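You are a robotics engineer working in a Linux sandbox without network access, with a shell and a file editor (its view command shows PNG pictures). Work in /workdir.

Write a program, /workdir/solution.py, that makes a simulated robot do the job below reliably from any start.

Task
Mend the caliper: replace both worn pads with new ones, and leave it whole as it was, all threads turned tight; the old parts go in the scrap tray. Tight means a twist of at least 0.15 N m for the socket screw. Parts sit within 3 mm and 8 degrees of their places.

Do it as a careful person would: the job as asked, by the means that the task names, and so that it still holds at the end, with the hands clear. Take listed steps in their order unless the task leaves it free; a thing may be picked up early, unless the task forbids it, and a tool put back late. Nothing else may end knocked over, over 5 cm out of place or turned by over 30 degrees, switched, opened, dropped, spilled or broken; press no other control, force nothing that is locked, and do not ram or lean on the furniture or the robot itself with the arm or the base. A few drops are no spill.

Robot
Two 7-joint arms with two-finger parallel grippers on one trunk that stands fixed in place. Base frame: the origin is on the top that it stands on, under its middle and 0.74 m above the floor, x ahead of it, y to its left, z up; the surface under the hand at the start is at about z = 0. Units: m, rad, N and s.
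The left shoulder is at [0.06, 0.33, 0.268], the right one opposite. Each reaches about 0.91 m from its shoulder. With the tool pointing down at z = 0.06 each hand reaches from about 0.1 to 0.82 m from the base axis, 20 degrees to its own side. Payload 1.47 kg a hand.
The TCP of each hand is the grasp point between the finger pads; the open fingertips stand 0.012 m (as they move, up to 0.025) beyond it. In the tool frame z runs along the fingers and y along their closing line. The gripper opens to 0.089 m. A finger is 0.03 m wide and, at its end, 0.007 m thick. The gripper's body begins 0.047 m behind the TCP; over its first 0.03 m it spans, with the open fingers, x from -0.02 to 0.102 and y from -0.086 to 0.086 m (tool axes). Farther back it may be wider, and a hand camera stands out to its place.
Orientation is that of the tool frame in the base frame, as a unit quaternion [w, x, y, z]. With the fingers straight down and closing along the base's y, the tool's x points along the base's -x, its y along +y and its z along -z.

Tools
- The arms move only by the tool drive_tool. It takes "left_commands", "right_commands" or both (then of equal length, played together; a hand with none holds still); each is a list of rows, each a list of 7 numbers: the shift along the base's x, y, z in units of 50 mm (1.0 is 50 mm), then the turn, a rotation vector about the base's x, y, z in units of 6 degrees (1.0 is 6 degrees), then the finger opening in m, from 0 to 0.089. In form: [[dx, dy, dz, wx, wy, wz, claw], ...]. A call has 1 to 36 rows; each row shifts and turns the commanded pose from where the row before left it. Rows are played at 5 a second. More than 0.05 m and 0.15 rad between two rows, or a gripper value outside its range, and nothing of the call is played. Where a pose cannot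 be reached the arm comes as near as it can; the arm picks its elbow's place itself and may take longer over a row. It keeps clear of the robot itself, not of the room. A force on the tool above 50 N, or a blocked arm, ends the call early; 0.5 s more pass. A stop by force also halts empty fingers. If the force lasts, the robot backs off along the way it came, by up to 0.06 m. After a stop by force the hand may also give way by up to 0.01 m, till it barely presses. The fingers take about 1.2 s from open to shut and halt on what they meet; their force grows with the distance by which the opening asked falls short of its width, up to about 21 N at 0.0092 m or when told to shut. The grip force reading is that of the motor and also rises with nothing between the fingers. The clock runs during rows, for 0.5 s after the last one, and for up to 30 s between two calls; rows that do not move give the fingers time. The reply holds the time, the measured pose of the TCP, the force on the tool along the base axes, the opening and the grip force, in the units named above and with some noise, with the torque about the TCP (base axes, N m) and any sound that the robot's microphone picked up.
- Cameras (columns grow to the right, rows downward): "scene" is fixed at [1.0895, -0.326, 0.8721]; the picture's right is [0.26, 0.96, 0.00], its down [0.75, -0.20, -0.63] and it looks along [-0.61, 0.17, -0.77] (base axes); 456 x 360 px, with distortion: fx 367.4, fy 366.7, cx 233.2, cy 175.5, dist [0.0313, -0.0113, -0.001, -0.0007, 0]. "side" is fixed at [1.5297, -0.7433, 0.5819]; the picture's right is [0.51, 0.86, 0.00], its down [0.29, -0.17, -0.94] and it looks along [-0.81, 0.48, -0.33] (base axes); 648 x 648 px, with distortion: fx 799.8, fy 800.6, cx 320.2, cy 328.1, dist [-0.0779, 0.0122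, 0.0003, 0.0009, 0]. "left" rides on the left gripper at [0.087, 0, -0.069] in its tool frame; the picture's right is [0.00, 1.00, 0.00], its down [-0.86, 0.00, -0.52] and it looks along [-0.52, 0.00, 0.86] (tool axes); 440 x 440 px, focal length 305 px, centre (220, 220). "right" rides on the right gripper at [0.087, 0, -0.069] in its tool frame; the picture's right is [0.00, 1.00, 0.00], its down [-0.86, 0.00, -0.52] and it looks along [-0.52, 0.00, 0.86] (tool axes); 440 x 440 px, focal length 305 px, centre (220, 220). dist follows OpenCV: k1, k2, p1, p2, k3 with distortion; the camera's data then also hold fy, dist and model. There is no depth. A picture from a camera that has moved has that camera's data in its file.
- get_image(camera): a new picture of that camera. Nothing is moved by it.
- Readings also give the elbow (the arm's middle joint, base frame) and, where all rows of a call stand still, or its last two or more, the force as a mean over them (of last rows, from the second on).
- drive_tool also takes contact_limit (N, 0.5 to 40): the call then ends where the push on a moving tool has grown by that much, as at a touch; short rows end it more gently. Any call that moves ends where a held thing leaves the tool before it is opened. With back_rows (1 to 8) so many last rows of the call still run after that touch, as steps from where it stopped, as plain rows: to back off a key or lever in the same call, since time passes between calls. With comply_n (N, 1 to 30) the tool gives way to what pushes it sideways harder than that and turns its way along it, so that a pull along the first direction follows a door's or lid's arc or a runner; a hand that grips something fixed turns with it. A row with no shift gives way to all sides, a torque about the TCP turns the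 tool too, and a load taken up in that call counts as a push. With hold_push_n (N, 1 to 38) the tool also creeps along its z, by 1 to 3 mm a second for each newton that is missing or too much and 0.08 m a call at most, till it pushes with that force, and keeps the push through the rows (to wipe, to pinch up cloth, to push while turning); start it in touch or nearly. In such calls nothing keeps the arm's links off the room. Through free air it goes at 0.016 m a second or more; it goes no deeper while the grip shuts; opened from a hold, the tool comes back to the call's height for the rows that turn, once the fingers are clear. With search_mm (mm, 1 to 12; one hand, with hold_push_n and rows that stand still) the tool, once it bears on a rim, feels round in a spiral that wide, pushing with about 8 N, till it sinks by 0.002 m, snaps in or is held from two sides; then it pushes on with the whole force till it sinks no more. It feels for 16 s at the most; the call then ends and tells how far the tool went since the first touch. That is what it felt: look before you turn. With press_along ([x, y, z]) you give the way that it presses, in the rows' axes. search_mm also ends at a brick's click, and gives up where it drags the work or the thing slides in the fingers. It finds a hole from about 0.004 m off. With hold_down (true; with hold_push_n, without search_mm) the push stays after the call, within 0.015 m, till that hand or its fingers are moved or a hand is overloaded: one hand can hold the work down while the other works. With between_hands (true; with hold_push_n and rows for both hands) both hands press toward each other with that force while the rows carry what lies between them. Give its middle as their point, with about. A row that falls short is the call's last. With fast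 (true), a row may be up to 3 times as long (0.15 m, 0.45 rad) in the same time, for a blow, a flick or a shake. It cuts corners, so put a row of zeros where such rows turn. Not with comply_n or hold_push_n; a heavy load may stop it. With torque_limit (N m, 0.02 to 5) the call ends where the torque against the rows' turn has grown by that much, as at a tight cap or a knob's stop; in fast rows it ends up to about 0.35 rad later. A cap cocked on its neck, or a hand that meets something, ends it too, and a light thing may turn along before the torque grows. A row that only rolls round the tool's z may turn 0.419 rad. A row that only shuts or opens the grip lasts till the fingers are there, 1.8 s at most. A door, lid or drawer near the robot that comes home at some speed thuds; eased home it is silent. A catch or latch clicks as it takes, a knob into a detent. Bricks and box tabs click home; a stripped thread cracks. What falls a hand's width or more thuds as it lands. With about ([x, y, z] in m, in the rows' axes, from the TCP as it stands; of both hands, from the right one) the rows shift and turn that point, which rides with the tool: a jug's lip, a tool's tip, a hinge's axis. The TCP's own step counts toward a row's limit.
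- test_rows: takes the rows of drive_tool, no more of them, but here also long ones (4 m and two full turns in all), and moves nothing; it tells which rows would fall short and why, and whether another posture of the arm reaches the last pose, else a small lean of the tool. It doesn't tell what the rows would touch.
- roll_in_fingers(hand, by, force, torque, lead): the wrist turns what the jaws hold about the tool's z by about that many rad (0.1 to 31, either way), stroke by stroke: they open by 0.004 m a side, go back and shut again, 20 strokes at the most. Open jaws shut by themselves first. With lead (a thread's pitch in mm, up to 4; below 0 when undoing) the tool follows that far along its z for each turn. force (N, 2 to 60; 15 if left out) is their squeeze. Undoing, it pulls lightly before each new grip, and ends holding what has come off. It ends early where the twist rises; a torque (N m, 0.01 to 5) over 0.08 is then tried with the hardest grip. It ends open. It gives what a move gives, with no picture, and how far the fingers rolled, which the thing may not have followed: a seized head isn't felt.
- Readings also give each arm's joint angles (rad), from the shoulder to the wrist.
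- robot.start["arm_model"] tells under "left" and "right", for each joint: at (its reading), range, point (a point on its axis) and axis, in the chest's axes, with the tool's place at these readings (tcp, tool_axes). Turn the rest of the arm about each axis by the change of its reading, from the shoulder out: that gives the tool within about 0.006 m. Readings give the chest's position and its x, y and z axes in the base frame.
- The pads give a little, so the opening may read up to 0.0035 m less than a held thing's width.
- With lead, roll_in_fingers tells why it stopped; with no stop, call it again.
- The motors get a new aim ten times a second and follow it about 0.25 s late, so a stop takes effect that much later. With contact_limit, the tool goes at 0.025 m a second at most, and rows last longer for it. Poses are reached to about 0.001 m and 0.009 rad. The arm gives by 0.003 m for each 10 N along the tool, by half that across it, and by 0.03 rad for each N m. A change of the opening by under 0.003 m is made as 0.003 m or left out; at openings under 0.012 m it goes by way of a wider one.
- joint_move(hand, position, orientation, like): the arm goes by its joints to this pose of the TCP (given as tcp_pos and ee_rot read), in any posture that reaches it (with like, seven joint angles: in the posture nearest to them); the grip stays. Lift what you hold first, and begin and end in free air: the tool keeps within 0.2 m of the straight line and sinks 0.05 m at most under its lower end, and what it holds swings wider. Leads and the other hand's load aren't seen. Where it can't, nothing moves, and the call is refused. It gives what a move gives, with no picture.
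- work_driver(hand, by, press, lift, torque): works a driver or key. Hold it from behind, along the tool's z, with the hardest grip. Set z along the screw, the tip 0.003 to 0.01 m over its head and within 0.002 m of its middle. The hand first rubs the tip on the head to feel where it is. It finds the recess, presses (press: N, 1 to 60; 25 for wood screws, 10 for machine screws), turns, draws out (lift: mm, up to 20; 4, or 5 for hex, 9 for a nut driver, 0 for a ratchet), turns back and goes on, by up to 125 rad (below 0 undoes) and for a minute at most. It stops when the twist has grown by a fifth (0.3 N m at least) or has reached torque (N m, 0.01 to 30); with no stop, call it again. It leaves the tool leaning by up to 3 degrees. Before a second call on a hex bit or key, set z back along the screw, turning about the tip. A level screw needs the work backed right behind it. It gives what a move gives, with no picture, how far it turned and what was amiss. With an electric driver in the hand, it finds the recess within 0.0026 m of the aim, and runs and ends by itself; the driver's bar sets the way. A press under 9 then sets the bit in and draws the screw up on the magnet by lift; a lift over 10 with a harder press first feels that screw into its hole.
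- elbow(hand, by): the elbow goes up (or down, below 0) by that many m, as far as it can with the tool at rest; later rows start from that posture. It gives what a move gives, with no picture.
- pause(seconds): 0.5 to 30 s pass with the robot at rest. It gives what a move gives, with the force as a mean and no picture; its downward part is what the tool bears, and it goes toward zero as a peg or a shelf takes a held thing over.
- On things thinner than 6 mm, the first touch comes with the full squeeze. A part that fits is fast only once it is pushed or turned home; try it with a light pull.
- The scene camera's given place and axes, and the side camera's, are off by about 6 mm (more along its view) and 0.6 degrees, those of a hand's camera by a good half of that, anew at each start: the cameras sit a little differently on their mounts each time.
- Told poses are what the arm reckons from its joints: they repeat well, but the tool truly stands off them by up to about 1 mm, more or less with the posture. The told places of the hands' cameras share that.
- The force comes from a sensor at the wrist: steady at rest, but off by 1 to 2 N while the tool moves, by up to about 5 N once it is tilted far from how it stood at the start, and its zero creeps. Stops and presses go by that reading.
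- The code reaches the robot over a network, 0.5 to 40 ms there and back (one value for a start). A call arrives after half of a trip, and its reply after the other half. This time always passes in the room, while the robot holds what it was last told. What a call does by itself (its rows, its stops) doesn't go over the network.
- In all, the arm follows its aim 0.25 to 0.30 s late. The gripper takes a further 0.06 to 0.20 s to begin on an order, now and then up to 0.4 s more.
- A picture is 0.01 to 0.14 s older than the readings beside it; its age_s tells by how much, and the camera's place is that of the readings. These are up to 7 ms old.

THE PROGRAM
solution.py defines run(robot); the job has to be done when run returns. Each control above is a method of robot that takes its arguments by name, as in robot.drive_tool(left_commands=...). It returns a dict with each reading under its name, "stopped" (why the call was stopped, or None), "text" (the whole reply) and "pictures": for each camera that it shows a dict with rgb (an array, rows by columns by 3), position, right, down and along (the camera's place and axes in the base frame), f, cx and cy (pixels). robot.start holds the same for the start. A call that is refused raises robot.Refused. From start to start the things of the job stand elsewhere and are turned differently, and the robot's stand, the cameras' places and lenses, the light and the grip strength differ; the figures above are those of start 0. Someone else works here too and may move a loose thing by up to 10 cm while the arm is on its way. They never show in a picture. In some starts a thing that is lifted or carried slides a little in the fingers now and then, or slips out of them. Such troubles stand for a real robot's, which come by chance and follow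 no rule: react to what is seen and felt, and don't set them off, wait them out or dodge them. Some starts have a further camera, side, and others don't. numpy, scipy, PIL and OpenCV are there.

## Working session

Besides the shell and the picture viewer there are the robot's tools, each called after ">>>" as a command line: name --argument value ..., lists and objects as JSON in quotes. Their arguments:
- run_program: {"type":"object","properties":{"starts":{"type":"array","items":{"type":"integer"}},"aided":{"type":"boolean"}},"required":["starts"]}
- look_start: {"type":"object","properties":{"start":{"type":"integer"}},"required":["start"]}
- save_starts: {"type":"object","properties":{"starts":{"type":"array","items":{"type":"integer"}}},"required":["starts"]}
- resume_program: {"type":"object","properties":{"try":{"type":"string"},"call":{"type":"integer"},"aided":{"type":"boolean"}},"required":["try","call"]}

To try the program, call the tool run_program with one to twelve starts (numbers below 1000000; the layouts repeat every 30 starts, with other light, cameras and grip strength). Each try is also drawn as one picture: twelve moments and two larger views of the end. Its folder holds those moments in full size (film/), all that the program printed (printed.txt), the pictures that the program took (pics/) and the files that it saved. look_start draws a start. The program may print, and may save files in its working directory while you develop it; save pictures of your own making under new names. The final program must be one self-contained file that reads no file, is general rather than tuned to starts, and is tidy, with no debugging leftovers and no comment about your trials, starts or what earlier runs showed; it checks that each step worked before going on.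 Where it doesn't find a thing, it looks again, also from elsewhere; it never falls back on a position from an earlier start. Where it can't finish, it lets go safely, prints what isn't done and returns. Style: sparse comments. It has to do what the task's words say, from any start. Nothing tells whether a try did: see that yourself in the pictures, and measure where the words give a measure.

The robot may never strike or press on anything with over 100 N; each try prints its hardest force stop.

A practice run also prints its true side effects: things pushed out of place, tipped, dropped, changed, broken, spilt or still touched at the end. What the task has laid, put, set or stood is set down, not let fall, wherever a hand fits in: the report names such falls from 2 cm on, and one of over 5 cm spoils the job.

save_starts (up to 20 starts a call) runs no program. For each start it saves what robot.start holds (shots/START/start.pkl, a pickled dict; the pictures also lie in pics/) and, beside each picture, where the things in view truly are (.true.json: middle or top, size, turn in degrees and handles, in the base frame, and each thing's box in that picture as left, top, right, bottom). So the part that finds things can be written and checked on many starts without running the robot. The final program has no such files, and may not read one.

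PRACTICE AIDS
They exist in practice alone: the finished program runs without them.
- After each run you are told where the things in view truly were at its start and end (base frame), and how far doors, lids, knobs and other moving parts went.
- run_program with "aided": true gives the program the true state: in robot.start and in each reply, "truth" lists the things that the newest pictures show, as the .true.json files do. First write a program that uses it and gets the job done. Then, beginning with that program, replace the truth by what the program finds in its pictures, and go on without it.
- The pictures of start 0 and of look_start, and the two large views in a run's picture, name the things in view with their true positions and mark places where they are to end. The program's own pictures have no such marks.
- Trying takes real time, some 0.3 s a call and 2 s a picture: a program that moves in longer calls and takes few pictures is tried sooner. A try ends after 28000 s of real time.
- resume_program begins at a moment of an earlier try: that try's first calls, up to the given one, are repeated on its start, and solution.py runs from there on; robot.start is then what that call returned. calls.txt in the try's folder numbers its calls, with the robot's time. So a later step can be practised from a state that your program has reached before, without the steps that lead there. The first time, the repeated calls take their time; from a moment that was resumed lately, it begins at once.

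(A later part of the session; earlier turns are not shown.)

```bash
cd /workdir && cat src/60_handling.py src/65_keeping.py
```

```text
# ---------------------------------------------------------------- picking and placing

Grip = namedtuple('Grip', 'tool point width claw cost')
HOVER, NEAR = 0.09, 0.032
IN_PLACE = spread_of(1.5, 1.5, 0.4, 0.1, 0.1, 0.7)
FUMBLES = np.array([(0, 0, 0), (0, 0, 0), (1, 0, 0), (-1, 0, 0), (0, 1, 0), (0, -1, 0),
                    (1, 1, 0), (-1, -1, 0), (1, -1, 0), (-1, 1, 0)]) * 1.2 * MM


def grips(height, closing, width, depth, leans, cost=0.0):
    """Grips round a point on a part's z, closing along its 'x' or 'y', leaning about the closing line."""
    found = []
    for flip, lean in itertools.product((0, np.pi), sorted({s * rad(a) for a in leans for s in (-1, 1)})):
        tip = (depth - 4 * abs(np.sin(lean))) * MM
        tool = (flat(0, 0, flip + (closing == 'x') * np.pi / 2, height * MM) @ DOWN @ spin(Y * lean)
                @ pose((0.0108 * np.sin(lean), 0, tip - tip_at(width * MM))))
        found.append(Grip(tool, Z * height * MM, width * MM, (width + 9) * MM, cost + abs(lean) + 2 * lean ** 2))
    return found


PAD_GRIPS = grips(61, 'x', 30, 6.5, (0, 10, 20, 30, 45)) + grips(62, 'y', 5, 6.5, (0, 8, 15, 23, 32, 42), 0.6)
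GRIPS = {
    BAR: grips(13, 'x', 24, 8, (0, 10, 20)),
    SPRING: grips(11, 'x', 35, 7, (0, 10, 20, 45)) + grips(12, 'y', 10.5, 6.5, (0, 10), 0.6),
    WORN_PAD: PAD_GRIPS,
    NEW_PAD: PAD_GRIPS,
    KEY: grips(85, 'y', 18, 21, (0, 10, 20)),
    SCREW: grips(4, 'x', 13, 3, (0, 10, 20)) + grips(4, 'y', 13, 3, (0, 10, 20)),
}


def over(T, height):
    """The tool pose T drawn back upward, square to its closing line."""
    way = Z - T[:3, 1] * T[2, 1]
    return pose(way / norm(way) * height) @ T


class Handler(Bench):
    """Takes parts and sets them down, looking before each touch."""

    def locate(self, thing, view):
        """Finds a thing again in a fresh picture, and looks further if it has been moved. True if it had been."""
        before = thing.pose
        if thing.name == 'caliper':
            T, share = sight(thing.shape, before, view, IN_PLACE, self.boxes(thing))
            if share > 0.4:
                self.shift(thing, T)
            return False
        carried = [t for t in self.things.values() if t.base is thing and t.shape is not WORN_PAD]
        shape, others = thing.shape, self.boxes(thing, *carried)
        for part in carried:
            shape = shape.joined(part.shape, inv(before) @ part.pose)
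        T, share = sight(shape, before, view, STANDING, others)
        trace('locate', thing.name, share, gap_between(before, T))
        views = [view]
        while share < 0.55:
            turns = np.arange(-40, 41, 8) if len(views) < 3 else np.arange(0, 360, 8)
            _, T = search(shape, yawed(before, turns), views[-2:], 0.125, others)
            T, share = refine(shape, T, views[-1:], STANDING, others)
            trace('searched', thing.name, share, gap_between(before, T))
            if share < 0.55:
                self.rise(0.2)
                view = self.look(before[:3, 3], 0.33, views) if len(views) < 4 else None
                if view is None and thing.shape in GRIPS:
                    self.lose(thing, 'is not where it was')
                if view is None:
                    raise Trouble(f'the {thing.name} is not to be found')
                views.append(view)
        for twin in self.things.values():
            if twin is not thing and twin.shape is thing.shape and norm((twin.pose - T)[:3, 3]) < 0.01:
                twin.pose = before
        self.shift(thing, T)
        moved = gap_between(before, T)
        return norm(moved[:3]) > 0.025 or norm(moved[3:]) > 0.2

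    def reaches(self, T, grip):
        """How awkward it is to come down to the tool pose T with this grip; None if that can't be done."""
        balls = np.vstack([hand_balls(grip.claw), hand_balls(grip.width + MM)])
        if T[2, 2] > -0.4 or (balls[:, :3] @ T[2, :3] - balls[:, 3]).min() < -T[2, 3]:
            return None
        low = self.arm.posture(T)
        high = None if low is None else self.arm.posture(over(T, HOVER), low)
        if high is None:
            return None
        hands = np.vstack([balls_at(over(T, h), balls) for h in (0, 0.008, 0.02, 0.045, HOVER)])
        links = np.vstack([self.arm.link_balls(joints)[1] for joints in (low, high)])
        if min(clearance(np.vstack([hands, links]), self.obstacles() + ROBOT[:3]), clearance(hands, ROBOT[3:])) < 0:
            return None
        both = np.array([low, high])
        strains = [0.95 - both[:, 3].min(), 2 * (both[:, 3].max() - 2.75), np.abs(both[:, 4]).max() - 1,
                   -0.6 - both[:, 5].min(), -1.5 * (T[2, 0] + 0.2)]
        return 0.05 * low[6] ** 2 + np.maximum(strains, 0).sum()

    def plan(self, part, places, choice):
        """The best grip that suits the part where it is and at one of the places (cost, pose), with that place."""
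        start, best = part.pose, (np.inf, None, None)
        starts = [(grip, 0 if part is self.held else self.reaches(start @ grip.tool, grip)) for grip in choice]
        pairs = [(grip.cost + effort + cost, grip, T) for grip, effort in starts if effort is not None
                 for cost, T in places]
        for cost, grip, T in sorted(pairs, key=lambda pair: pair[0]):
            if cost >= best[0]:
                break
            cost += 0.5 * max((T @ grip.tool - grip.tool)[2, 2], 0)
            if cost < best[0]:
                part.pose = T
                effort = self.reaches(T @ grip.tool, grip)
                if effort is not None and cost + effort < best[0]:
                    best = cost + effort, grip, T
        part.pose = start
        return best[1:]

    def inspect(self, part, view):
        """Finds a part in a fresh picture. True if it is not where it was thought to be."""
        if part.base is None:
            return self.locate(part, view)
        if self.locate(part.root(), view):
            return True
        T, share = sight(part.shape, part.pose, view, spread_of(1.2, 1.2, 0.5, 1, 0.5, 1), self.boxes(part))
        trace('inspect', part.name, share, gap_between(part.pose, T))
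        if share < 0.3:
            self.lose(part, 'is not in its place')
        if share > 0.45:
            part.pose = T
        return False

    def take(self, part, places, choice=None):
        """Picks a part up with a grip that suits one of the places, and gives that place."""
        arm, choice = self.arm, GRIPS[part.shape] if choice is None else choice
        for _ in range(5):
            grip, place = self.plan(part, places(), choice)
            if grip is None:
                raise Trouble(f'no grip suits the {part.name}')
            trace('take', part.name, grip.width, np.round(grip.tool[:3, 2], 2), place[:3, 3])
            self.travel(over(part.pose @ grip.tool, HOVER), grip.claw)
            for height in (HOVER,) if part.root().name == 'caliper' else (HOVER, NEAR):
                T = part.pose @ grip.tool
                if height < HOVER:
                    self.approach(over(T, height), over(T, HOVER), grip.claw)
                if self.inspect(part, arm.view()):
                    break
            else:
                if self.pinch(part.pose @ grip.tool, grip):
                    self.lift(part, grip)
                    return place
                choice = [other._replace(cost=other.cost + 0.6 * (other is grip)) for other in choice]
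            self.rise(T[2, 3] + HOVER)
        self.lose(part, 'could not be gripped')

    def pinch(self, T, grip):
        """Comes down to the tool pose T and shuts the fingers. True if they then stand at the grip's width."""
        arm = self.arm
        self.approach(over(T, NEAR), over(T, HOVER), grip.claw)
        arm.settle(over(T, NEAR), Z * 0.02, 0.6 * MM)
        there = arm.move(T, 0.004, contact_limit=7)
        if not there and norm(gap_between(arm.pose, T)[:3]) < 1.8 * MM:
            there = arm.move(over(arm.pose, MM))
        if there and arm.grip(0) and -0.004 < arm.opening - grip.width < 0.002:
            return True
        trace('missed', arm.stopped, arm.opening, gap_between(arm.pose, T), arm.force)
        arm.grip(grip.claw)
        arm.move(over(T, NEAR))
        return False

    def lift(self, part, grip):
        arm = self.arm
        seen = inv(arm.pose) @ part.pose
        slide = gap_between(inv(grip.tool), seen)
        self.held, self.hold, self.grasp = part, nudged(inv(grip.tool), slide * [1, 0, 1, 0, 1, 0]), grip
        start = arm.aim
        trace('gripped', arm.opening, slide, arm.force)
        if not arm.move(raised(start, 0.028), 0.004, contact_limit=12):
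            trace('lift stopped', arm.stopped, arm.force)
            self.check_hold()
            arm.move(start, 0.004, contact_limit=12)
            self.release(part.base)
            raise Stuck(f'the {part.name} does not come free')
        part.base = None
        arm.move(raised(start, HOVER), 0.021)
        self.check_move()

    def gauge(self, view):
        """Looks whether the part has slid in the fingers, and if so how it lies now. True if it has swung far."""
        arm, part, point = self.arm, self.held, self.grasp.point
        T = arm.pose @ self.hold
        across = arm.pose[:3, 1]
        along = np.cross(across, Z) / norm(np.cross(across, Z))
        axes = pose(at(T, point), np.c_[along, across, np.cross(along, across)])
        fitted, share = refine(part.shape, T, [view], spread_of(0.4, 0.3, 1.5, 0.4, 1, 0.4), axes=axes)
        to_beat = share + 0.08
        for swing in sorted(range(-80, 81, 4), key=abs):
            if share > 0.74 or swing == -16 and share > 0.58:
                break
            _, slid = scan(part.shape, [axes @ spin(Y * rad(swing)) @ inv(axes) @ T],
                           grid(along, Z, 0.0075, 0.75 * MM) - Z * 0.003, [view], blur=0.5 * MM)
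            slid, better = refine(part.shape, slid, [view], spread_of(1.5, 0.5, 1.5, 0.7, 2, 0.7), axes=axes)
            if better > to_beat:
                trace('gauge wide', swing, share, better, gap_between(T, slid))
                fitted, share, to_beat = slid, better, better + 0.03
        swung = norm(gap_between(T, fitted)[3:]) > 0.09
        change = gap_between(inv(axes) @ T, inv(axes) @ fitted)
        trace('gauge', part.name, share, change, arm.opening)
        if share > 0.4 and (np.abs(change) > spread_of(1.5, 1.5, 1.5, 1.5, 1.2, 1.5)).any():
            trace('SLID')
            self.hold = inv(arm.pose) @ fitted
        return share > 0.4 and swung

    def tool_for(self, target):
        """The tool pose that brings the held part to target, if the arm has room there."""
        T = target @ inv(self.hold)
        joints = self.arm.posture(T, roll=2.9)
        if joints is None or self.room([joints], self.arm.opening) < -0.002:
            raise Trouble(f'there is no room to set the {self.held.name} down as it is held')
        return T

    def lower(self, target, entry):
        """Brings the held part down to target by feel, from entry above it. Gives how far short it stopped."""
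        arm = self.arm
        T = self.tool_for(target)
        self.approach(raised(T, entry), raised(T, entry + 0.012))
        arm.settle(raised(T, entry), self.hold[:3, 3], 0.45 * MM)
        marks = [(entry - 0.012, 0.0015), (0.006, 0.004), (-0.004, 0.001)] if entry > 0.025 else [(-0.004, 0.001)]
        steps, last = [], arm.aim
        for height, step in marks:
            steps += arm.leg(last, raised(T, height), step)
            last = raised(T, height)
        arm.play(steps, contact_limit=5)
        self.check_hold()
        short = (arm.pose @ self.hold)[2, 3] - target[2, 3]
        trace('lowered', self.held.name, short, arm.stopped, arm.force, gap_between(target, arm.pose @ self.hold))
        return short

    def release(self, base):
        arm, part = self.arm, self.held
        part.pose, part.base, self.held = arm.pose @ self.hold, base, None
        arm.grip(self.grasp.claw)
        arm.play(arm.leg(arm.aim, raised(arm.aim, 0.02), 0.01) + arm.leg(raised(arm.aim, 0.02), raised(arm.aim, HOVER)))
        self.check_move()
        if base and base.shape is CALIPER:
            self.inspect(part, arm.view())

    def put(self, base, place, entry, slack=3.5 * MM):
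        """Sets the held part down at a place in base's frame, or on the bench if there is no base."""
        arm, part = self.arm, self.held
        part.seats[1:] = [(base, place)] if base else part.seats[1:]
        for attempt, offset in enumerate(FUMBLES):
            for _ in range(3):
                self.travel(raised(self.tool_for(base.pose @ place if base else place), entry + 0.012))
                view = arm.view()
                swung = self.gauge(view)
                if base and base.shape is TRAY:
                    place, swung = pose(place[:3, 3], (inv(base.pose) @ arm.pose @ self.hold)[:3, :3]), False
                if not swung and not (base and self.locate(base, view)):
                    break
            target = (base.pose @ place if base else place) @ pose(offset)
            short = self.lower(target, entry)
            if not base and short < slack:
                self.hold = inv(arm.pose) @ raised(arm.pose @ self.hold, -short)
            if short < slack and (part.shape is not KEY or not base or attempt > 2 or not self.locate(base, arm.view())):
                return self.release(base)
            self.rise((target @ inv(self.hold))[2, 3] + entry + 0.012, 0.01)
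        raise Trouble(f'the {part.name} does not go into its place')

# ---------------------------------------------------------------- parts that have gone astray

# pairs of faces to pinch: their middle (mm), the axis across them, their distance (mm) and a cost
PAD_FACES = [((0, 0, 61), 0, 30, 0.2), ((0, 0, 61), 1, 5, 0.5), ((0, 0, 34), 2, 68, 0),
             ((-33, 0, 26), 2, 52, 0.5), ((33, 0, 26), 2, 52, 0.5)]
FACES = {
    NEW_PAD: PAD_FACES + [((0, 9, 40), 0, 84, 0)],
    WORN_PAD: PAD_FACES,
    KEY: [((0, 0, 85), 0, 70, 0), ((0, 0, 85), 1, 18, 0), ((0, 0, 85), 2, 20, 0.3)],
    SPRING: [((0, 0, 11), 0, 35, 0), ((0, 0, 12), 1, 10.5, 0.3), ((0, 0, 0.4), 0, 80, 0.3)],
    BAR: [((0, 0, 10), 0, 24, 0)],
    SCREW: [((0, 0, 4), 0, 13, 0)],
}
# the ways to lie, as degrees about x from upright, those nearest to upright first
RESTS = {NEW_PAD: (-90, 90), WORN_PAD: (-90, 90), KEY: (86, 180), SPRING: (0, 90, 180), BAR: (0, 90, 180),
         SCREW: (83, 180)}


class Keeper(Handler):
    """Finds parts that were dropped or knocked, and gives each part a safe place."""

    def free_places(self, part, angle=0):
        """Places on the bench in the midst of the other things and clear of them, each with a cost."""
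        centre, cell = self.things['caliper'].pose[:3, 3] * [1, 1, 0], 0.005

        def cells(points):
            return np.clip((points - centre)[..., :2] / cell + 150, 0, 299).astype(np.int32)

        prints = [cells(at(B, CORNERS * half)) for B, half in self.boxes(part)]
        free = cv2.fillConvexPoly(np.zeros((300, 300), np.uint8), cv2.convexHull(np.vstack(prints)), 1)
        free = cv2.dilate(free, np.ones((7, 7)))
        for corners in prints + [cells(at(B, CORNERS * half)) for B, half in ROBOT]:
            cv2.fillConvexPoly(free, cv2.convexHull(corners), 0)
        gaps = cv2.distanceTransform(free, cv2.DIST_L2, 5) * cell
        spots, places = centre + grid(X, Y, 0.4, 0.02), []
        for swing in rad(np.arange(-180, 180, 30)):
            T = flat(0, 0, yaw_of(part.pose) + swing) @ part.shape.lying(angle)
            under = cells(spots[:, None] + at(T, part.shape.edges[::4, :3]))
            gap = gaps[under[..., 1], under[..., 0]].min(1)
            costs = norm(spots - centre, axis=1) + 12 * np.maximum(0.05 - gap, 0) + 0.05 * abs(swing)
            places += [(costs[k], pose(spots[k]) @ T) for k in np.argsort(costs)[:25] if gap[k] > 0.015]
        return places

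    def tray_places(self, tilts):
        """Ways to rest a pad on its lower edge in the tray, tilted so far that it lies down gently."""
        tray = self.things['tray']
        others = [at(t.pose, t.shape.middle) for t in self.things.values() if t.base is tray]
        places = []
        for quarter, face, tilt, back in itertools.product(range(4), (0, 1), tilts, (-0.068, -0.034, 0)):
            foot = tray.pose @ flat(0, 0, quarter * np.pi / 2, 0.004) @ pose((0, back, 0))
            middle = at(foot, Y * 0.034)
            stacked = any(norm((middle - other)[:2]) < 0.062 for other in others)
            T = foot @ pose(Z * (0.003 + 0.003 * (1 - face) + 0.01 * stacked)) @ spin(X * -rad(tilt))
            cost = max(56 - tilt, 0) / 40 + 0.5 * stacked + 0.4 * (back == -0.034)
            places.append((cost, T @ flat(0, 0, face * np.pi)))
        return places

    def pad_seats(self, pad, base, seats):
        """Those of the seats in base that hold no other pad."""
        pads = [t for t in self.things.values() if t.shape in (NEW_PAD, WORN_PAD) and t is not pad and t.base is base]
        return [seat for seat in seats if all(norm((base.pose @ seat - t.pose)[:3, 3]) > 0.025 for t in pads)]

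    def homes(self, part):
        """Where a part may wait: places (cost, pose) by the thing that takes it there, or None for the bench."""
        caliper, tray, holder, rack = (self.things[name] for name in ('caliper', 'tray', 'holder', 'rack'))
        if part.shape is WORN_PAD:
            return {tray: self.tray_places((90, 75, 56, 40, 20))}
        if part.shape is KEY:
            angles = np.arange(0, 360, 30)
            return {holder: list(zip(2.0 * (angles % 180 > 0), yawed(holder.pose @ KEY_IN_HOLDER, angles)))}
        if part.shape is SCREW:
            return {caliper: [(0, T) for T in yawed(caliper.pose @ part.seats[0][1], np.arange(0, 360, 30))]}
        if part.shape is NEW_PAD:
            slots = PADS_IN_RACK + [spin(Z * np.pi) @ T for T in PADS_IN_RACK]
            return {base: [(0, base.pose @ T) for T in self.pad_seats(part, base, seats)]
                    for base, seats in ((caliper, NEW_PAD_SEATS), (rack, slots))}
        return {None: self.free_places(part)[::4]}

    def stops(self, part):
        """Places to lay a part down another way round, best where the hand can then lean in from its top end."""
        places = []
        for k, angle in enumerate(RESTS[part.shape]):
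            for cost, T in self.free_places(part, angle)[::5] if angle else ():
                top, heading = at(T, np.array(FACES[part.shape][0][0]) * MM), np.arctan2(T[1, 2], T[0, 2])
                tool = flat(*top[:2], heading, 0.03) @ DOWN @ spin(Y * rad(58)) @ pose(Z * -0.02)
                if norm(gap_between(part.pose, T)[3:]) > 1:
                    cramped = self.reaches(tool, GRIPS[part.shape][0]) is None
                    places.append((cost + 6 + 6 * k + 2 * cramped, T))
        return places

    def set_down(self, base, places):
        """Sets the held part down at the best of the places that its grip allows. True if there was one."""
        entry = 0.054 if base and base.shape is CALIPER else 0.037 if base else 0.02
        to_base = inv(base.pose) if base else np.eye(4)
        for _ in range(3):
            hold = self.hold
            place = self.plan(self.held, places, [self.grasp._replace(tool=inv(hold))])[1]
            if place is None:
                break
            try:
                self.put(base, to_base @ place, entry, 0.008 if base else 0.014)
                return True
            except Trouble as trouble:
                trace('set_down', trouble)
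                if not self.held:
                    raise
                self.rise(0.2, 0.01)
            if self.hold is hold:
                break
        return False

    def bring_home(self, part):
        """Sets the held part down where it may wait or, if the grip does not allow that, on the bench."""
        if any(self.set_down(*home) for home in self.homes(part).items()) or self.set_down(None, self.stops(part)):
            return
        if any(self.set_down(None, self.free_places(part, angle)[::4]) for angle in (-60, 60, -30, 30, 0)):
            self.lose(part, 'had to be left to tip over')
        raise Trouble(f'there is no room to set the {part.name} down')

    def pinches(self, part):
        """Grips for a part however it lies: on each pair of its faces, as deep as the fingers get there."""
        found, obstacles = [], self.obstacles()
        for point, axis, width, cost in FACES[part.shape]:
            point, width = np.array(point) * MM, width * MM
            claw = min(width + 0.009, OPEN)
            for way, lean, aside in itertools.product((1, -1), rad((0, -30, 30, -42, 42, -54, 54, -64, 64)),
                                                      (0, -7, 7, -11, 11, -13.5, 13.5)):
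                y = way * part.pose[:3, axis]
                if abs(y[2]) > 0.65:
                    break
                x = np.cross(y, -Z) / norm(np.cross(y, -Z))
                tips = pose(at(part.pose, point), np.c_[x, y, np.cross(x, y)]) @ spin(Y * lean) @ pose(X * aside * MM)
                depths = (depth for depth in (8, 5, 3, 1.5, 0) if clearance(
                    balls_at(tips @ pose(Z * (depth * MM - tip_at(claw))), hand_balls(claw)), obstacles) > 0.4 * MM)
                for depth in itertools.islice(depths, 2):
                    tool = inv(part.pose) @ tips @ pose(Z * (depth * MM - tip_at(width)))
                    effort = cost + 0.15 * (8 - depth) + 0.003 * aside ** 2 + 0.3 * abs(lean)
                    found.append(Grip(tool, point, width, claw, effort))
        return found

    def ground(self, points):
        """How high the known things reach over each point."""
        boxes = self.boxes(self.things['leaflet'])
        local, halves = in_boxes(boxes, points)
        tops = np.array([B[2, 3] + np.abs(B[2, :3]) @ half for B, half in boxes])
        return ((np.abs(local[:, :2]) < halves[:, :2]).all(1) * tops[:, None]).max(0)

    def spot(self, part, centre, span, views):
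        """The best fit of a part in one of its seats or lying near centre: its merit, edge share, pose and base."""
        shape, others = part.shape, self.boxes()
        twins = [b for t in self.things.values() if t.shape is shape and not t.lost for b in placed(t.pose, shape.boxes)]
        views = [view.without(grown(twins, MM)) for view in views]
        bare = [view.without(grown(others, 2 * MM)) for view in views]
        shifts = grid(X, Y, span, 0.006)
        shifts[:, 2] = self.ground(centre + shifts)
        starts = [scan(shape, [part.pose], np.outer(np.arange(0, 0.2, 0.003), -Z), views, blur=4 * MM)[1]]
        fits = [(0, 0, part.pose, None)]

        def note(T, share, level, base=None):
            points = at(T, shape.edges[:, :3])
            gap = clearance(np.c_[points, np.zeros(len(points))], others)
            if base or min(gap, points[:, 2].min()) > -0.003 and (level or gap < 0.006):
                score = scan(shape, [T], np.zeros((1, 3)), views, others, MM)[0]
                fits.append((score + share + 0.05 * bool(base) - 0.2 * (not level), share, T, base))

        for angle, on_bench in itertools.product(RESTS[shape], (True, False)):
            some = shifts[(shifts[:, 2] == 0) == on_bench]
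            if len(some):
                poses = [T @ shape.lying(angle) for T in yawed(pose(centre), np.arange(0, 360, 12))]
                starts.append(scan(shape, poses, some, bare if on_bench else views, blur=4 * MM)[1])
                _, T = search(shape, starts[-1:], views, 0.006, others)
                note(*refine(shape, T, views, STANDING, others), on_bench)
        for start in starts:
            note(*climb(shape, start, views, others), False)
        for base, seat in part.seats:
            note(*refine(shape, base.pose @ seat, views, spread_of(1.5, 1.5, 0.7, 2, 0.7, 1.5), others), True, base)
        trace('spot', part.name, [(round(float(f[0]), 2), round(float(f[1]), 2)) for f in fits])
        return max(fits, key=lambda fit: fit[0])

    def views_of(self, point, distance):
        views = []
        for _ in range(3):
            views += filter(None, [self.look(point, distance, views)])
        return views

    def hunt(self, part):
        """Looks for a lost part from several sides, first where it was last and then all round."""
        last, best = at(part.pose, part.shape.middle) * [1, 1, 0], (0.9, 0, None, None)
        self.arm.grip(OPEN)
        for shift in sorted(grid(X, Y, 0.18, 0.18), key=norm):
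            merit, _, T, _ = self.spot(part, last + shift, 0.15, self.views_of(last + shift + Z * 0.03, 0.32))
            if merit > 0.75:
                middle = at(T, part.shape.middle)
                fit = self.spot(part, middle * [1, 1, 0], 0.084, self.views_of(middle, 0.22))
                best = max(best, fit, key=lambda fit: fit[0])
                trace('hunt', part.name, fit[0], fit[1], fit[3] and fit[3].name, at(fit[2], part.shape.middle), np.round(fit[2][:3, :3].T, 2).tolist())
            if best[0] > 1.25:
                break
        if best[2] is None:
            raise Trouble(f'the {part.name} is lost')
        part.pose, part.base, part.lost = best[2], best[3], False

    def recover(self):
        """Sets down what the hand holds, finds what is lost and stands up what has fallen over."""
        self.rise(0.2, 0.01)
        tray = self.things['tray']
        for part in sorted(self.things.values(), key=lambda part: part is not self.held):
            if part.lost:
                self.hunt(part)
                if part.shape is WORN_PAD and np.abs(at(inv(tray.pose) @ part.pose, part.shape.middle)).max() < 0.07:
                    part.base = tray
            for _ in range(4):
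                if part is not self.held:
                    if part.base or upright(part.pose):
                        break
                    # a pad swings down in the fingers, so any grip that could stand it up will do
                    swings = self.free_places(part)[::8] if part.shape is NEW_PAD else []
                    self.take(part, lambda: sum(self.homes(part).values(), self.stops(part) + swings), self.pinches(part))
                    self.gauge(self.arm.view())
                self.bring_home(part)
```

>>> resume_program --try "032_start149" --call 605 --aided true

```text
start 149: the program ran to its end; ended at 1450 s after 178 calls; force stops 0; side effects: none; picture: runs/033_start149/film.png
truly, at the start (base frame, m): new brake pad middle [0.7, -0.548, 0.04], turned 53.0 degrees; pad spring middle [0.724, -0.2, 0.099], turned 90.0 degrees; new brake pad middle [0.661, -0.519, 0.04], turned 53.0 degrees; pad spring middle [0.676, -0.2, 0.099], turned 90.0 degrees; retaining bar middle [0.7, -0.2, 0.119], turned 90.0 degrees; socket screw middle [0.758, -0.2, 0.114], turned 90.0 degrees; socket screw middle [0.642, -0.2, 0.114], turned 90.0 degrees; worn pad middle [0.722, -0.2, 0.072], turned 90.0 degrees; worn pad middle [0.678, -0.2, 0.072], turned -90.0 degrees; scrap tray top [0.675, 0.083, 0.004], turned 96.0 degrees; leaflet middle [0.424, -0.192, 0.133], turned 86.0 degrees; hex key middle [0.471, -0.54, 0.054], turned 177.0 degrees; key holder middle [0.472, -0.506, 0.018], turned 87.0 degrees; brake caliper middle [0.7, -0.2, 0.072], turned 90.0 degrees; pad holder middle [0.682, -0.534, 0.013], turned 53.0 degrees
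truly, at the end (base frame, m): new brake pad middle [0.719, -0.2, 0.072], turned 90.0 degrees; pad spring middle [0.723, -0.201, 0.099], turned 90.0 degrees; new brake pad middle [0.68, -0.2, 0.072], turned -90.0 degrees; pad spring middle [0.676, -0.201, 0.099], turned 90.0 degrees; retaining bar middle [0.7, -0.201, 0.119], turned 90.0 degrees; socket screw middle [0.757, -0.2, 0.114], turned -33.0 degrees; socket screw middle [0.636, -0.019, 0.014], turned -157.0 degrees; worn pad middle [0.671, 0.118, 0.009], turned -174.0 degrees; worn pad middle [0.678, 0.052, 0.009], turned 6.0 degrees; scrap tray top [0.675, 0.083, 0.004], turned 96.0 degrees; brake caliper middle [0.699, -0.2, 0.072], turned 90.0 degrees; scrap tray middle [0.675, 0.083, 0.015], turned 96.0 degrees; leaflet middle [0.424, -0.192, 0.133], turned 86.0 degrees
 0.1273]
[730 1371s] inspect screw 2 0.3953 [ 0.4 -0.2 -0.  -3.4  0.4  0.3]
[733 1375s] missed None 0.0 [-0.2  0.5 -0.6 -0.1 -1.2  1.6] [ 0.18 -0.68  0.28]
[736 1379s] TROUBLE the screw 2 could not be gripped
[743 1389s] spot screw 2 [(0.0, 0.0), (0.56, 0.41), (0.94, 0.67), (0.18, 0.13), (0.92, 0.7), (1.06, 0.72), (1.18, 0.81), (0.41, 0.18)]
[749 1399s] spot screw 2 [(0.0, 0.0), (0.21, 0.13), (0.88, 0.54), (0.23, 0.15), (1.07, 0.69), (0.91, 0.58), (0.05, 0.0)]
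[749 1399s] hunt screw 2 1.0669 0.6859 None [ 0.6369 -0.3083  0.0202] [[-0.88, 0.48, 0.0], [0.48, 0.88, 0.0], [-0.0, 0.0, -1.0]]
[755 1407s] spot screw 2 [(0.0, 0.0), (0.36, 0.23), (0.26, 0.17), (0.05, 0.0)]
[761 1417s] spot screw 2 [(0.0, 0.0), (0.73, 0.42), (0.91, 0.65), (0.32, 0.16), (1.14, 0.78), (1.0, 0.72), (0.25, 0.19)]
[767 1425s] spot screw 2 [(0.0, 0.0), (0.25, 0.14), (0.23, 0.14), (1.03, 0.62), (0.81, 0.52), (0.27, 0.19)]
[767 1425s] hunt screw 2 1.0271 0.6226 None [ 0.6383 -0.3102  0.0202] [[-0.46, 0.89, -0.0], [0.89, 0.46, 0.0], [0.0, -0.0, -1.0]]
[773 1434s] spot screw 2 [(0.0, 0.0), (0.8, 0.49), (0.85, 0.65), (1.43, 0.82), (1.01, 0.77), (0.82, 0.64), (0.33, 0.25)]
[779 1442s] spot screw 2 [(0.0, 0.0), (0.79, 0.45), (0.77, 0.54), (1.67, 0.9), (0.89, 0.58), (0.59, 0.41), (0.78, 0.54), (0.05, 0.0)]
[779 1442s] hunt screw 2 1.6689 0.8994 None [ 0.635  -0.0188  0.0141] [[0.71, -0.7, 0.0], [-0.7, -0.71, 0.0], [-0.0, -0.0, -1.0]]
[779 1442s] TROUBLE no grip suits the screw 2
[780 1446s] TROUBLE no grip suits the screw 2
[780 1446s] TROUBLE no grip suits the screw 2
[780 1446s] TROUBLE no grip suits the screw 2
[780 1446s] TROUBLE no grip suits the screw 2
[780 1446s] TROUBLE no grip suits the screw 2
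[780 1446s] TROUBLE no grip suits the screw 2
[780 1446s] TROUBLE no grip suits the screw 2
Traceback (most recent call last):
  File "solution.py", line 1874, in dev_run
    trace('=====', k, name); _LAST['step'] = k; job.attempt(step); save_state(job, k + 1)
                                                ~~~~~~~~~~~^^^^^^
  File "solution.py", line 1783, in attempt
    self.recover()
    ~~~~~~~~~~~~^^
  File "solution.py", line 1466, in recover
    self.take(part, lambda: sum(self.homes(part).values(), self.stops(part) + swings), self.pinches(part))
    ~~~~~~~~~^^^^^^^^^^^^^^^^^^^^^^^^^^^^^^^^^^^^^^^^^^^^^^^^^^^^^^^^^^^^^^^^^^^^^^^^^^^^^^^^^^^^^^^^^^^^^
  File "solution.py", line 1118, in take
    raise Trouble(f'no grip suits the {part.name}')
<run_path>.Trouble: no grip suits the screw 2
```

```bash
cd /workdir && cut -c1-220 runs/033_start149/printed.txt | grep -v "^\[[0-9]* [0-9]*s\]   " | head -120
```

```text
[605 0s] ===== 14 tighten screw 2
[608 1192s] gauge key 0.9048 [-0.5 -0.   1.1 -0.2 10.8 -2.5] 0.018
[610 1196s] felt -0.0004 [ 0.1  -0.51  2.82]
[612 1200s] felt -0.0076 [ 0.61 -0.51 -0.39]
[615 1203s] gauge key 0.8906 [-0.6 -0.1 -0.1 -0.4  8.4 -2.3] 0.018
[617 1207s] felt 0.0008 [-0.11 -0.7   3.19]
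[619 1211s] felt -0.0058 [ 0.77 -0.68 -0.22]
[622 1214s] gauge key 0.9062 [ 0.2 -0.1  1.4  0.3  2.2 -2. ] 0.018
[624 1218s] felt -0.0007 [ 0.47 -0.39  2.92]
[626 1222s] felt -0.0074 [ 0.56 -0.49 -0.19]
[629 1227s] gauge key 0.8594 [ 0.9 -0.1  1.3  2.1 -5.5 -2.9] 0.018
[629 1227s] locate holder 0.814 [-0.   0.1 -0.2 -0.5  0.4  0.1]
[635 1237s] lowered key -0.0003 stopped in row 23 (right hand): TOUCHu [ 0.  -0.4  0.5] [ 0.6 -0.3 -0.3 -3.2 -4.2  1.3]
[636 1237s] locate holder 0.7931 [-0.  -0.2 -0.1 -0.5  0.1 -1.3]
[640 1241s] screw 0.7143 [-2.   5.6 -0.  -5.   7.2  8.6]
[640 1241s] fitted screw 2 [-2.   5.6 -0.  -5.   7.2  8.6]
[640 1241s] take screw 2 0.013 [ 0.  0. -1.] [ 0.6412 -0.1991  0.1271]
[643 1244s] inspect screw 2 0.75 [-0.3 -0.2 -0.   2.3 -4.6 -0.1]
[646 1249s] gripped 0.0128 [ 0.5  0.6 -1.1  0.   2.6 -1.2] [ 0.31 -0.01  0.1 ]
[647 1250s] lift stopped stopped in row 4 (right hand): TOUCHuc [0.  0.9 0.1]
[651 1254s] inspect screw 2 0.75 [-3.   0.1  0.1  2.2 -2.3 -0.1]
[651 1254s] TROUBLE the screw 2 does not come free
[651 1254s] take key 0.018 [-0.34  0.   -0.94] [ 0.4664 -0.538   0.0054]
[654 1262s] locate holder 0.8815 [-0.5 -0.2  0.2  0.5 -2.5 -2.6]
[654 1262s] inspect key 0.871 [ 0.   0.1  0.3  1.4 -0.6 -1.2]
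[656 1263s] locate holder 0.8299 [ 0.4 -0.1  0.5 -1.3 -0.1  1.1]
[656 1263s] inspect key 0.8435 [-0.3  0.5  0.3  5.4  4.2  0.6]
[659 1267s] gripped 0.018 [ 0.2 -0.1 -0.4 -2.5  3.6  0.8] [-0.02 -0.46 -0.03]
[663 1274s] gauge key 0.8103 [-0.  -0.1 -0.2  1.4 -3.5 -1.3] 0.018
[665 1278s] felt 0.0016 [-0.23 -0.76  3.49]
[667 1282s] felt -0.0067 [ 0.7  -0.39 -0.17]
[670 1285s] gauge key 0.8246 [-0.4 -0.   0.8  0.5  0.4 -1.2] 0.018
[672 1289s] felt 0.0002 [-0.14 -0.82  3.38]
[674 1293s] felt -0.0064 [ 0.57 -0.46 -0.2 ]
[677 1296s] gauge key 0.8276 [-0.4  0.   0.7 -0.9 -1.4 -3.2] 0.018
[679 1300s] felt 0.0006 [-0.35 -0.7   3.35]
[681 1304s] felt -0.0063 [ 0.6  -0.53 -0.08]
[684 1309s] gauge key 0.8305 [-0.2 -0.2  1.4 -0.3 -0.9  0.2] 0.018
[684 1309s] locate holder 0.8256 [ 0.   0.2 -0.4 -0.8 -0.5  0.3]
[688 1318s] lowered key -0.0016 stopped in row 23 (right hand): TOUCHu [-0.1 -0.3  0.2] [ 0.9  0.7 -1.6  1.5  3.7  0.2]
[689 1318s] locate holder 0.8023 [-0.1  0.2 -0.1 -0.1  1.7 -4.5]
[693 1322s] screw 0.5111 [-5.   9.   0.7  5.2  3.9 13.9]
[693 1322s] fitted screw 2 [-5.   9.   0.7  5.2  3.9 13.9]
[693 1322s] take screw 2 0.013 [ 0.  0. -1.] [ 0.6398 -0.1992  0.1263]
[696 1325s] inspect screw 2 0.4 [ 1.1 -1.2 -0.1  2.2  1.1  0.1]
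[699 1330s] missed None 0.0 [-0.1 -0.4 -0.1  4.3  0.5 -1.2] [ 0.16 -0.31  0.38]
[702 1333s] take screw 2 0.013 [ 0.  0. -1.] [ 0.6405 -0.1994  0.1271]
[704 1336s] inspect screw 2 0.3333 [-0.9  0.4  0.  -0.2  0.9  0. ]
[709 1342s] missed None 0.0 [-0.5  0.2  0.5 -1.3 -0.1  0.5] [ 0.34 -0.42  0.28]
[712 1346s] take screw 2 0.013 [ 0.  0. -1.] [ 0.6405 -0.1994  0.1272]
[714 1350s] inspect screw 2 0.6316 [1.1 1.6 0.  0.3 0.9 8.8]
[717 1355s] missed None 0.0 [ 0.   0.  -0.1  0.1 -4.6  1.4] [ 0.15 -0.36  0.29]
[720 1358s] take screw 2 0.013 [ 0.    0.17 -0.98] [ 0.6407 -0.1995  0.1276]
[722 1361s] inspect screw 2 0.4348 [ 3.  -2.5 -0.1  2.4  3.4 -8.7]
[725 1366s] missed None 0.0 [ 0.4 -0.2  0.2  3.7 -0.2  1.9] [ 0.52 -0.42  0.36]
[728 1369s] take screw 2 0.013 [-0.   -0.17 -0.98] [ 0.6404 -0.1997  0.1273]
[730 1371s] inspect screw 2 0.3953 [ 0.4 -0.2 -0.  -3.4  0.4  0.3]
[733 1375s] missed None 0.0 [-0.2  0.5 -0.6 -0.1 -1.2  1.6] [ 0.18 -0.68  0.28]
[736 1379s] TROUBLE the screw 2 could not be gripped
[743 1389s] spot screw 2 [(0.0, 0.0), (0.56, 0.41), (0.94, 0.67), (0.18, 0.13), (0.92, 0.7), (1.06, 0.72), (1.18, 0.81), (0.41, 0.18)]
[749 1399s] spot screw 2 [(0.0, 0.0), (0.21, 0.13), (0.88, 0.54), (0.23, 0.15), (1.07, 0.69), (0.91, 0.58), (0.05, 0.0)]
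[749 1399s] hunt screw 2 1.0669 0.6859 None [ 0.6369 -0.3083  0.0202] [[-0.88, 0.48, 0.0], [0.48, 0.88, 0.0], [-0.0, 0.0, -1.0]]
[755 1407s] spot screw 2 [(0.0, 0.0), (0.36, 0.23), (0.26, 0.17), (0.05, 0.0)]
[761 1417s] spot screw 2 [(0.0, 0.0), (0.73, 0.42), (0.91, 0.65), (0.32, 0.16), (1.14, 0.78), (1.0, 0.72), (0.25, 0.19)]
[767 1425s] spot screw 2 [(0.0, 0.0), (0.25, 0.14), (0.23, 0.14), (1.03, 0.62), (0.81, 0.52), (0.27, 0.19)]
[767 1425s] hunt screw 2 1.0271 0.6226 None [ 0.6383 -0.3102  0.0202] [[-0.46, 0.89, -0.0], [0.89, 0.46, 0.0], [0.0, -0.0, -1.0]]
[773 1434s] spot screw 2 [(0.0, 0.0), (0.8, 0.49), (0.85, 0.65), (1.43, 0.82), (1.01, 0.77), (0.82, 0.64), (0.33, 0.25)]
[779 1442s] spot screw 2 [(0.0, 0.0), (0.79, 0.45), (0.77, 0.54), (1.67, 0.9), (0.89, 0.58), (0.59, 0.41), (0.78, 0.54), (0.05, 0.0)]
[779 1442s] hunt screw 2 1.6689 0.8994 None [ 0.635  -0.0188  0.0141] [[0.71, -0.7, 0.0], [-0.7, -0.71, 0.0], [-0.0, -0.0, -1.0]]
[779 1442s] TROUBLE no grip suits the screw 2
[780 1446s] TROUBLE no grip suits the screw 2
[780 1446s] TROUBLE no grip suits the screw 2
[780 1446s] TROUBLE no grip suits the screw 2
[780 1446s] TROUBLE no grip suits the screw 2
[780 1446s] TROUBLE no grip suits the screw 2
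[780 1446s] TROUBLE no grip suits the screw 2
[780 1446s] TROUBLE no grip suits the screw 2
Traceback (most recent call last):
  File "solution.py", line 1874, in dev_run
    trace('=====', k, name); _LAST['step'] = k; job.attempt(step); save_state(job, k + 1)
                                                ~~~~~~~~~~~^^^^^^
  File "solution.py", line 1783, in attempt
    self.recover()
    ~~~~~~~~~~~~^^
  File "solution.py", line 1466, in recover
    self.take(part, lambda: sum(self.homes(part).values(), self.stops(part) + swings), self.pinches(part))
    ~~~~~~~~~^^^^^^^^^^^^^^^^^^^^^^^^^^^^^^^^^^^^^^^^^^^^^^^^^^^^^^^^^^^^^^^^^^^^^^^^^^^^^^^^^^^^^^^^^^^^^
  File "solution.py", line 1118, in take
    raise Trouble(f'no grip suits the {part.name}')
<run_path>.Trouble: no grip suits the screw 2
```

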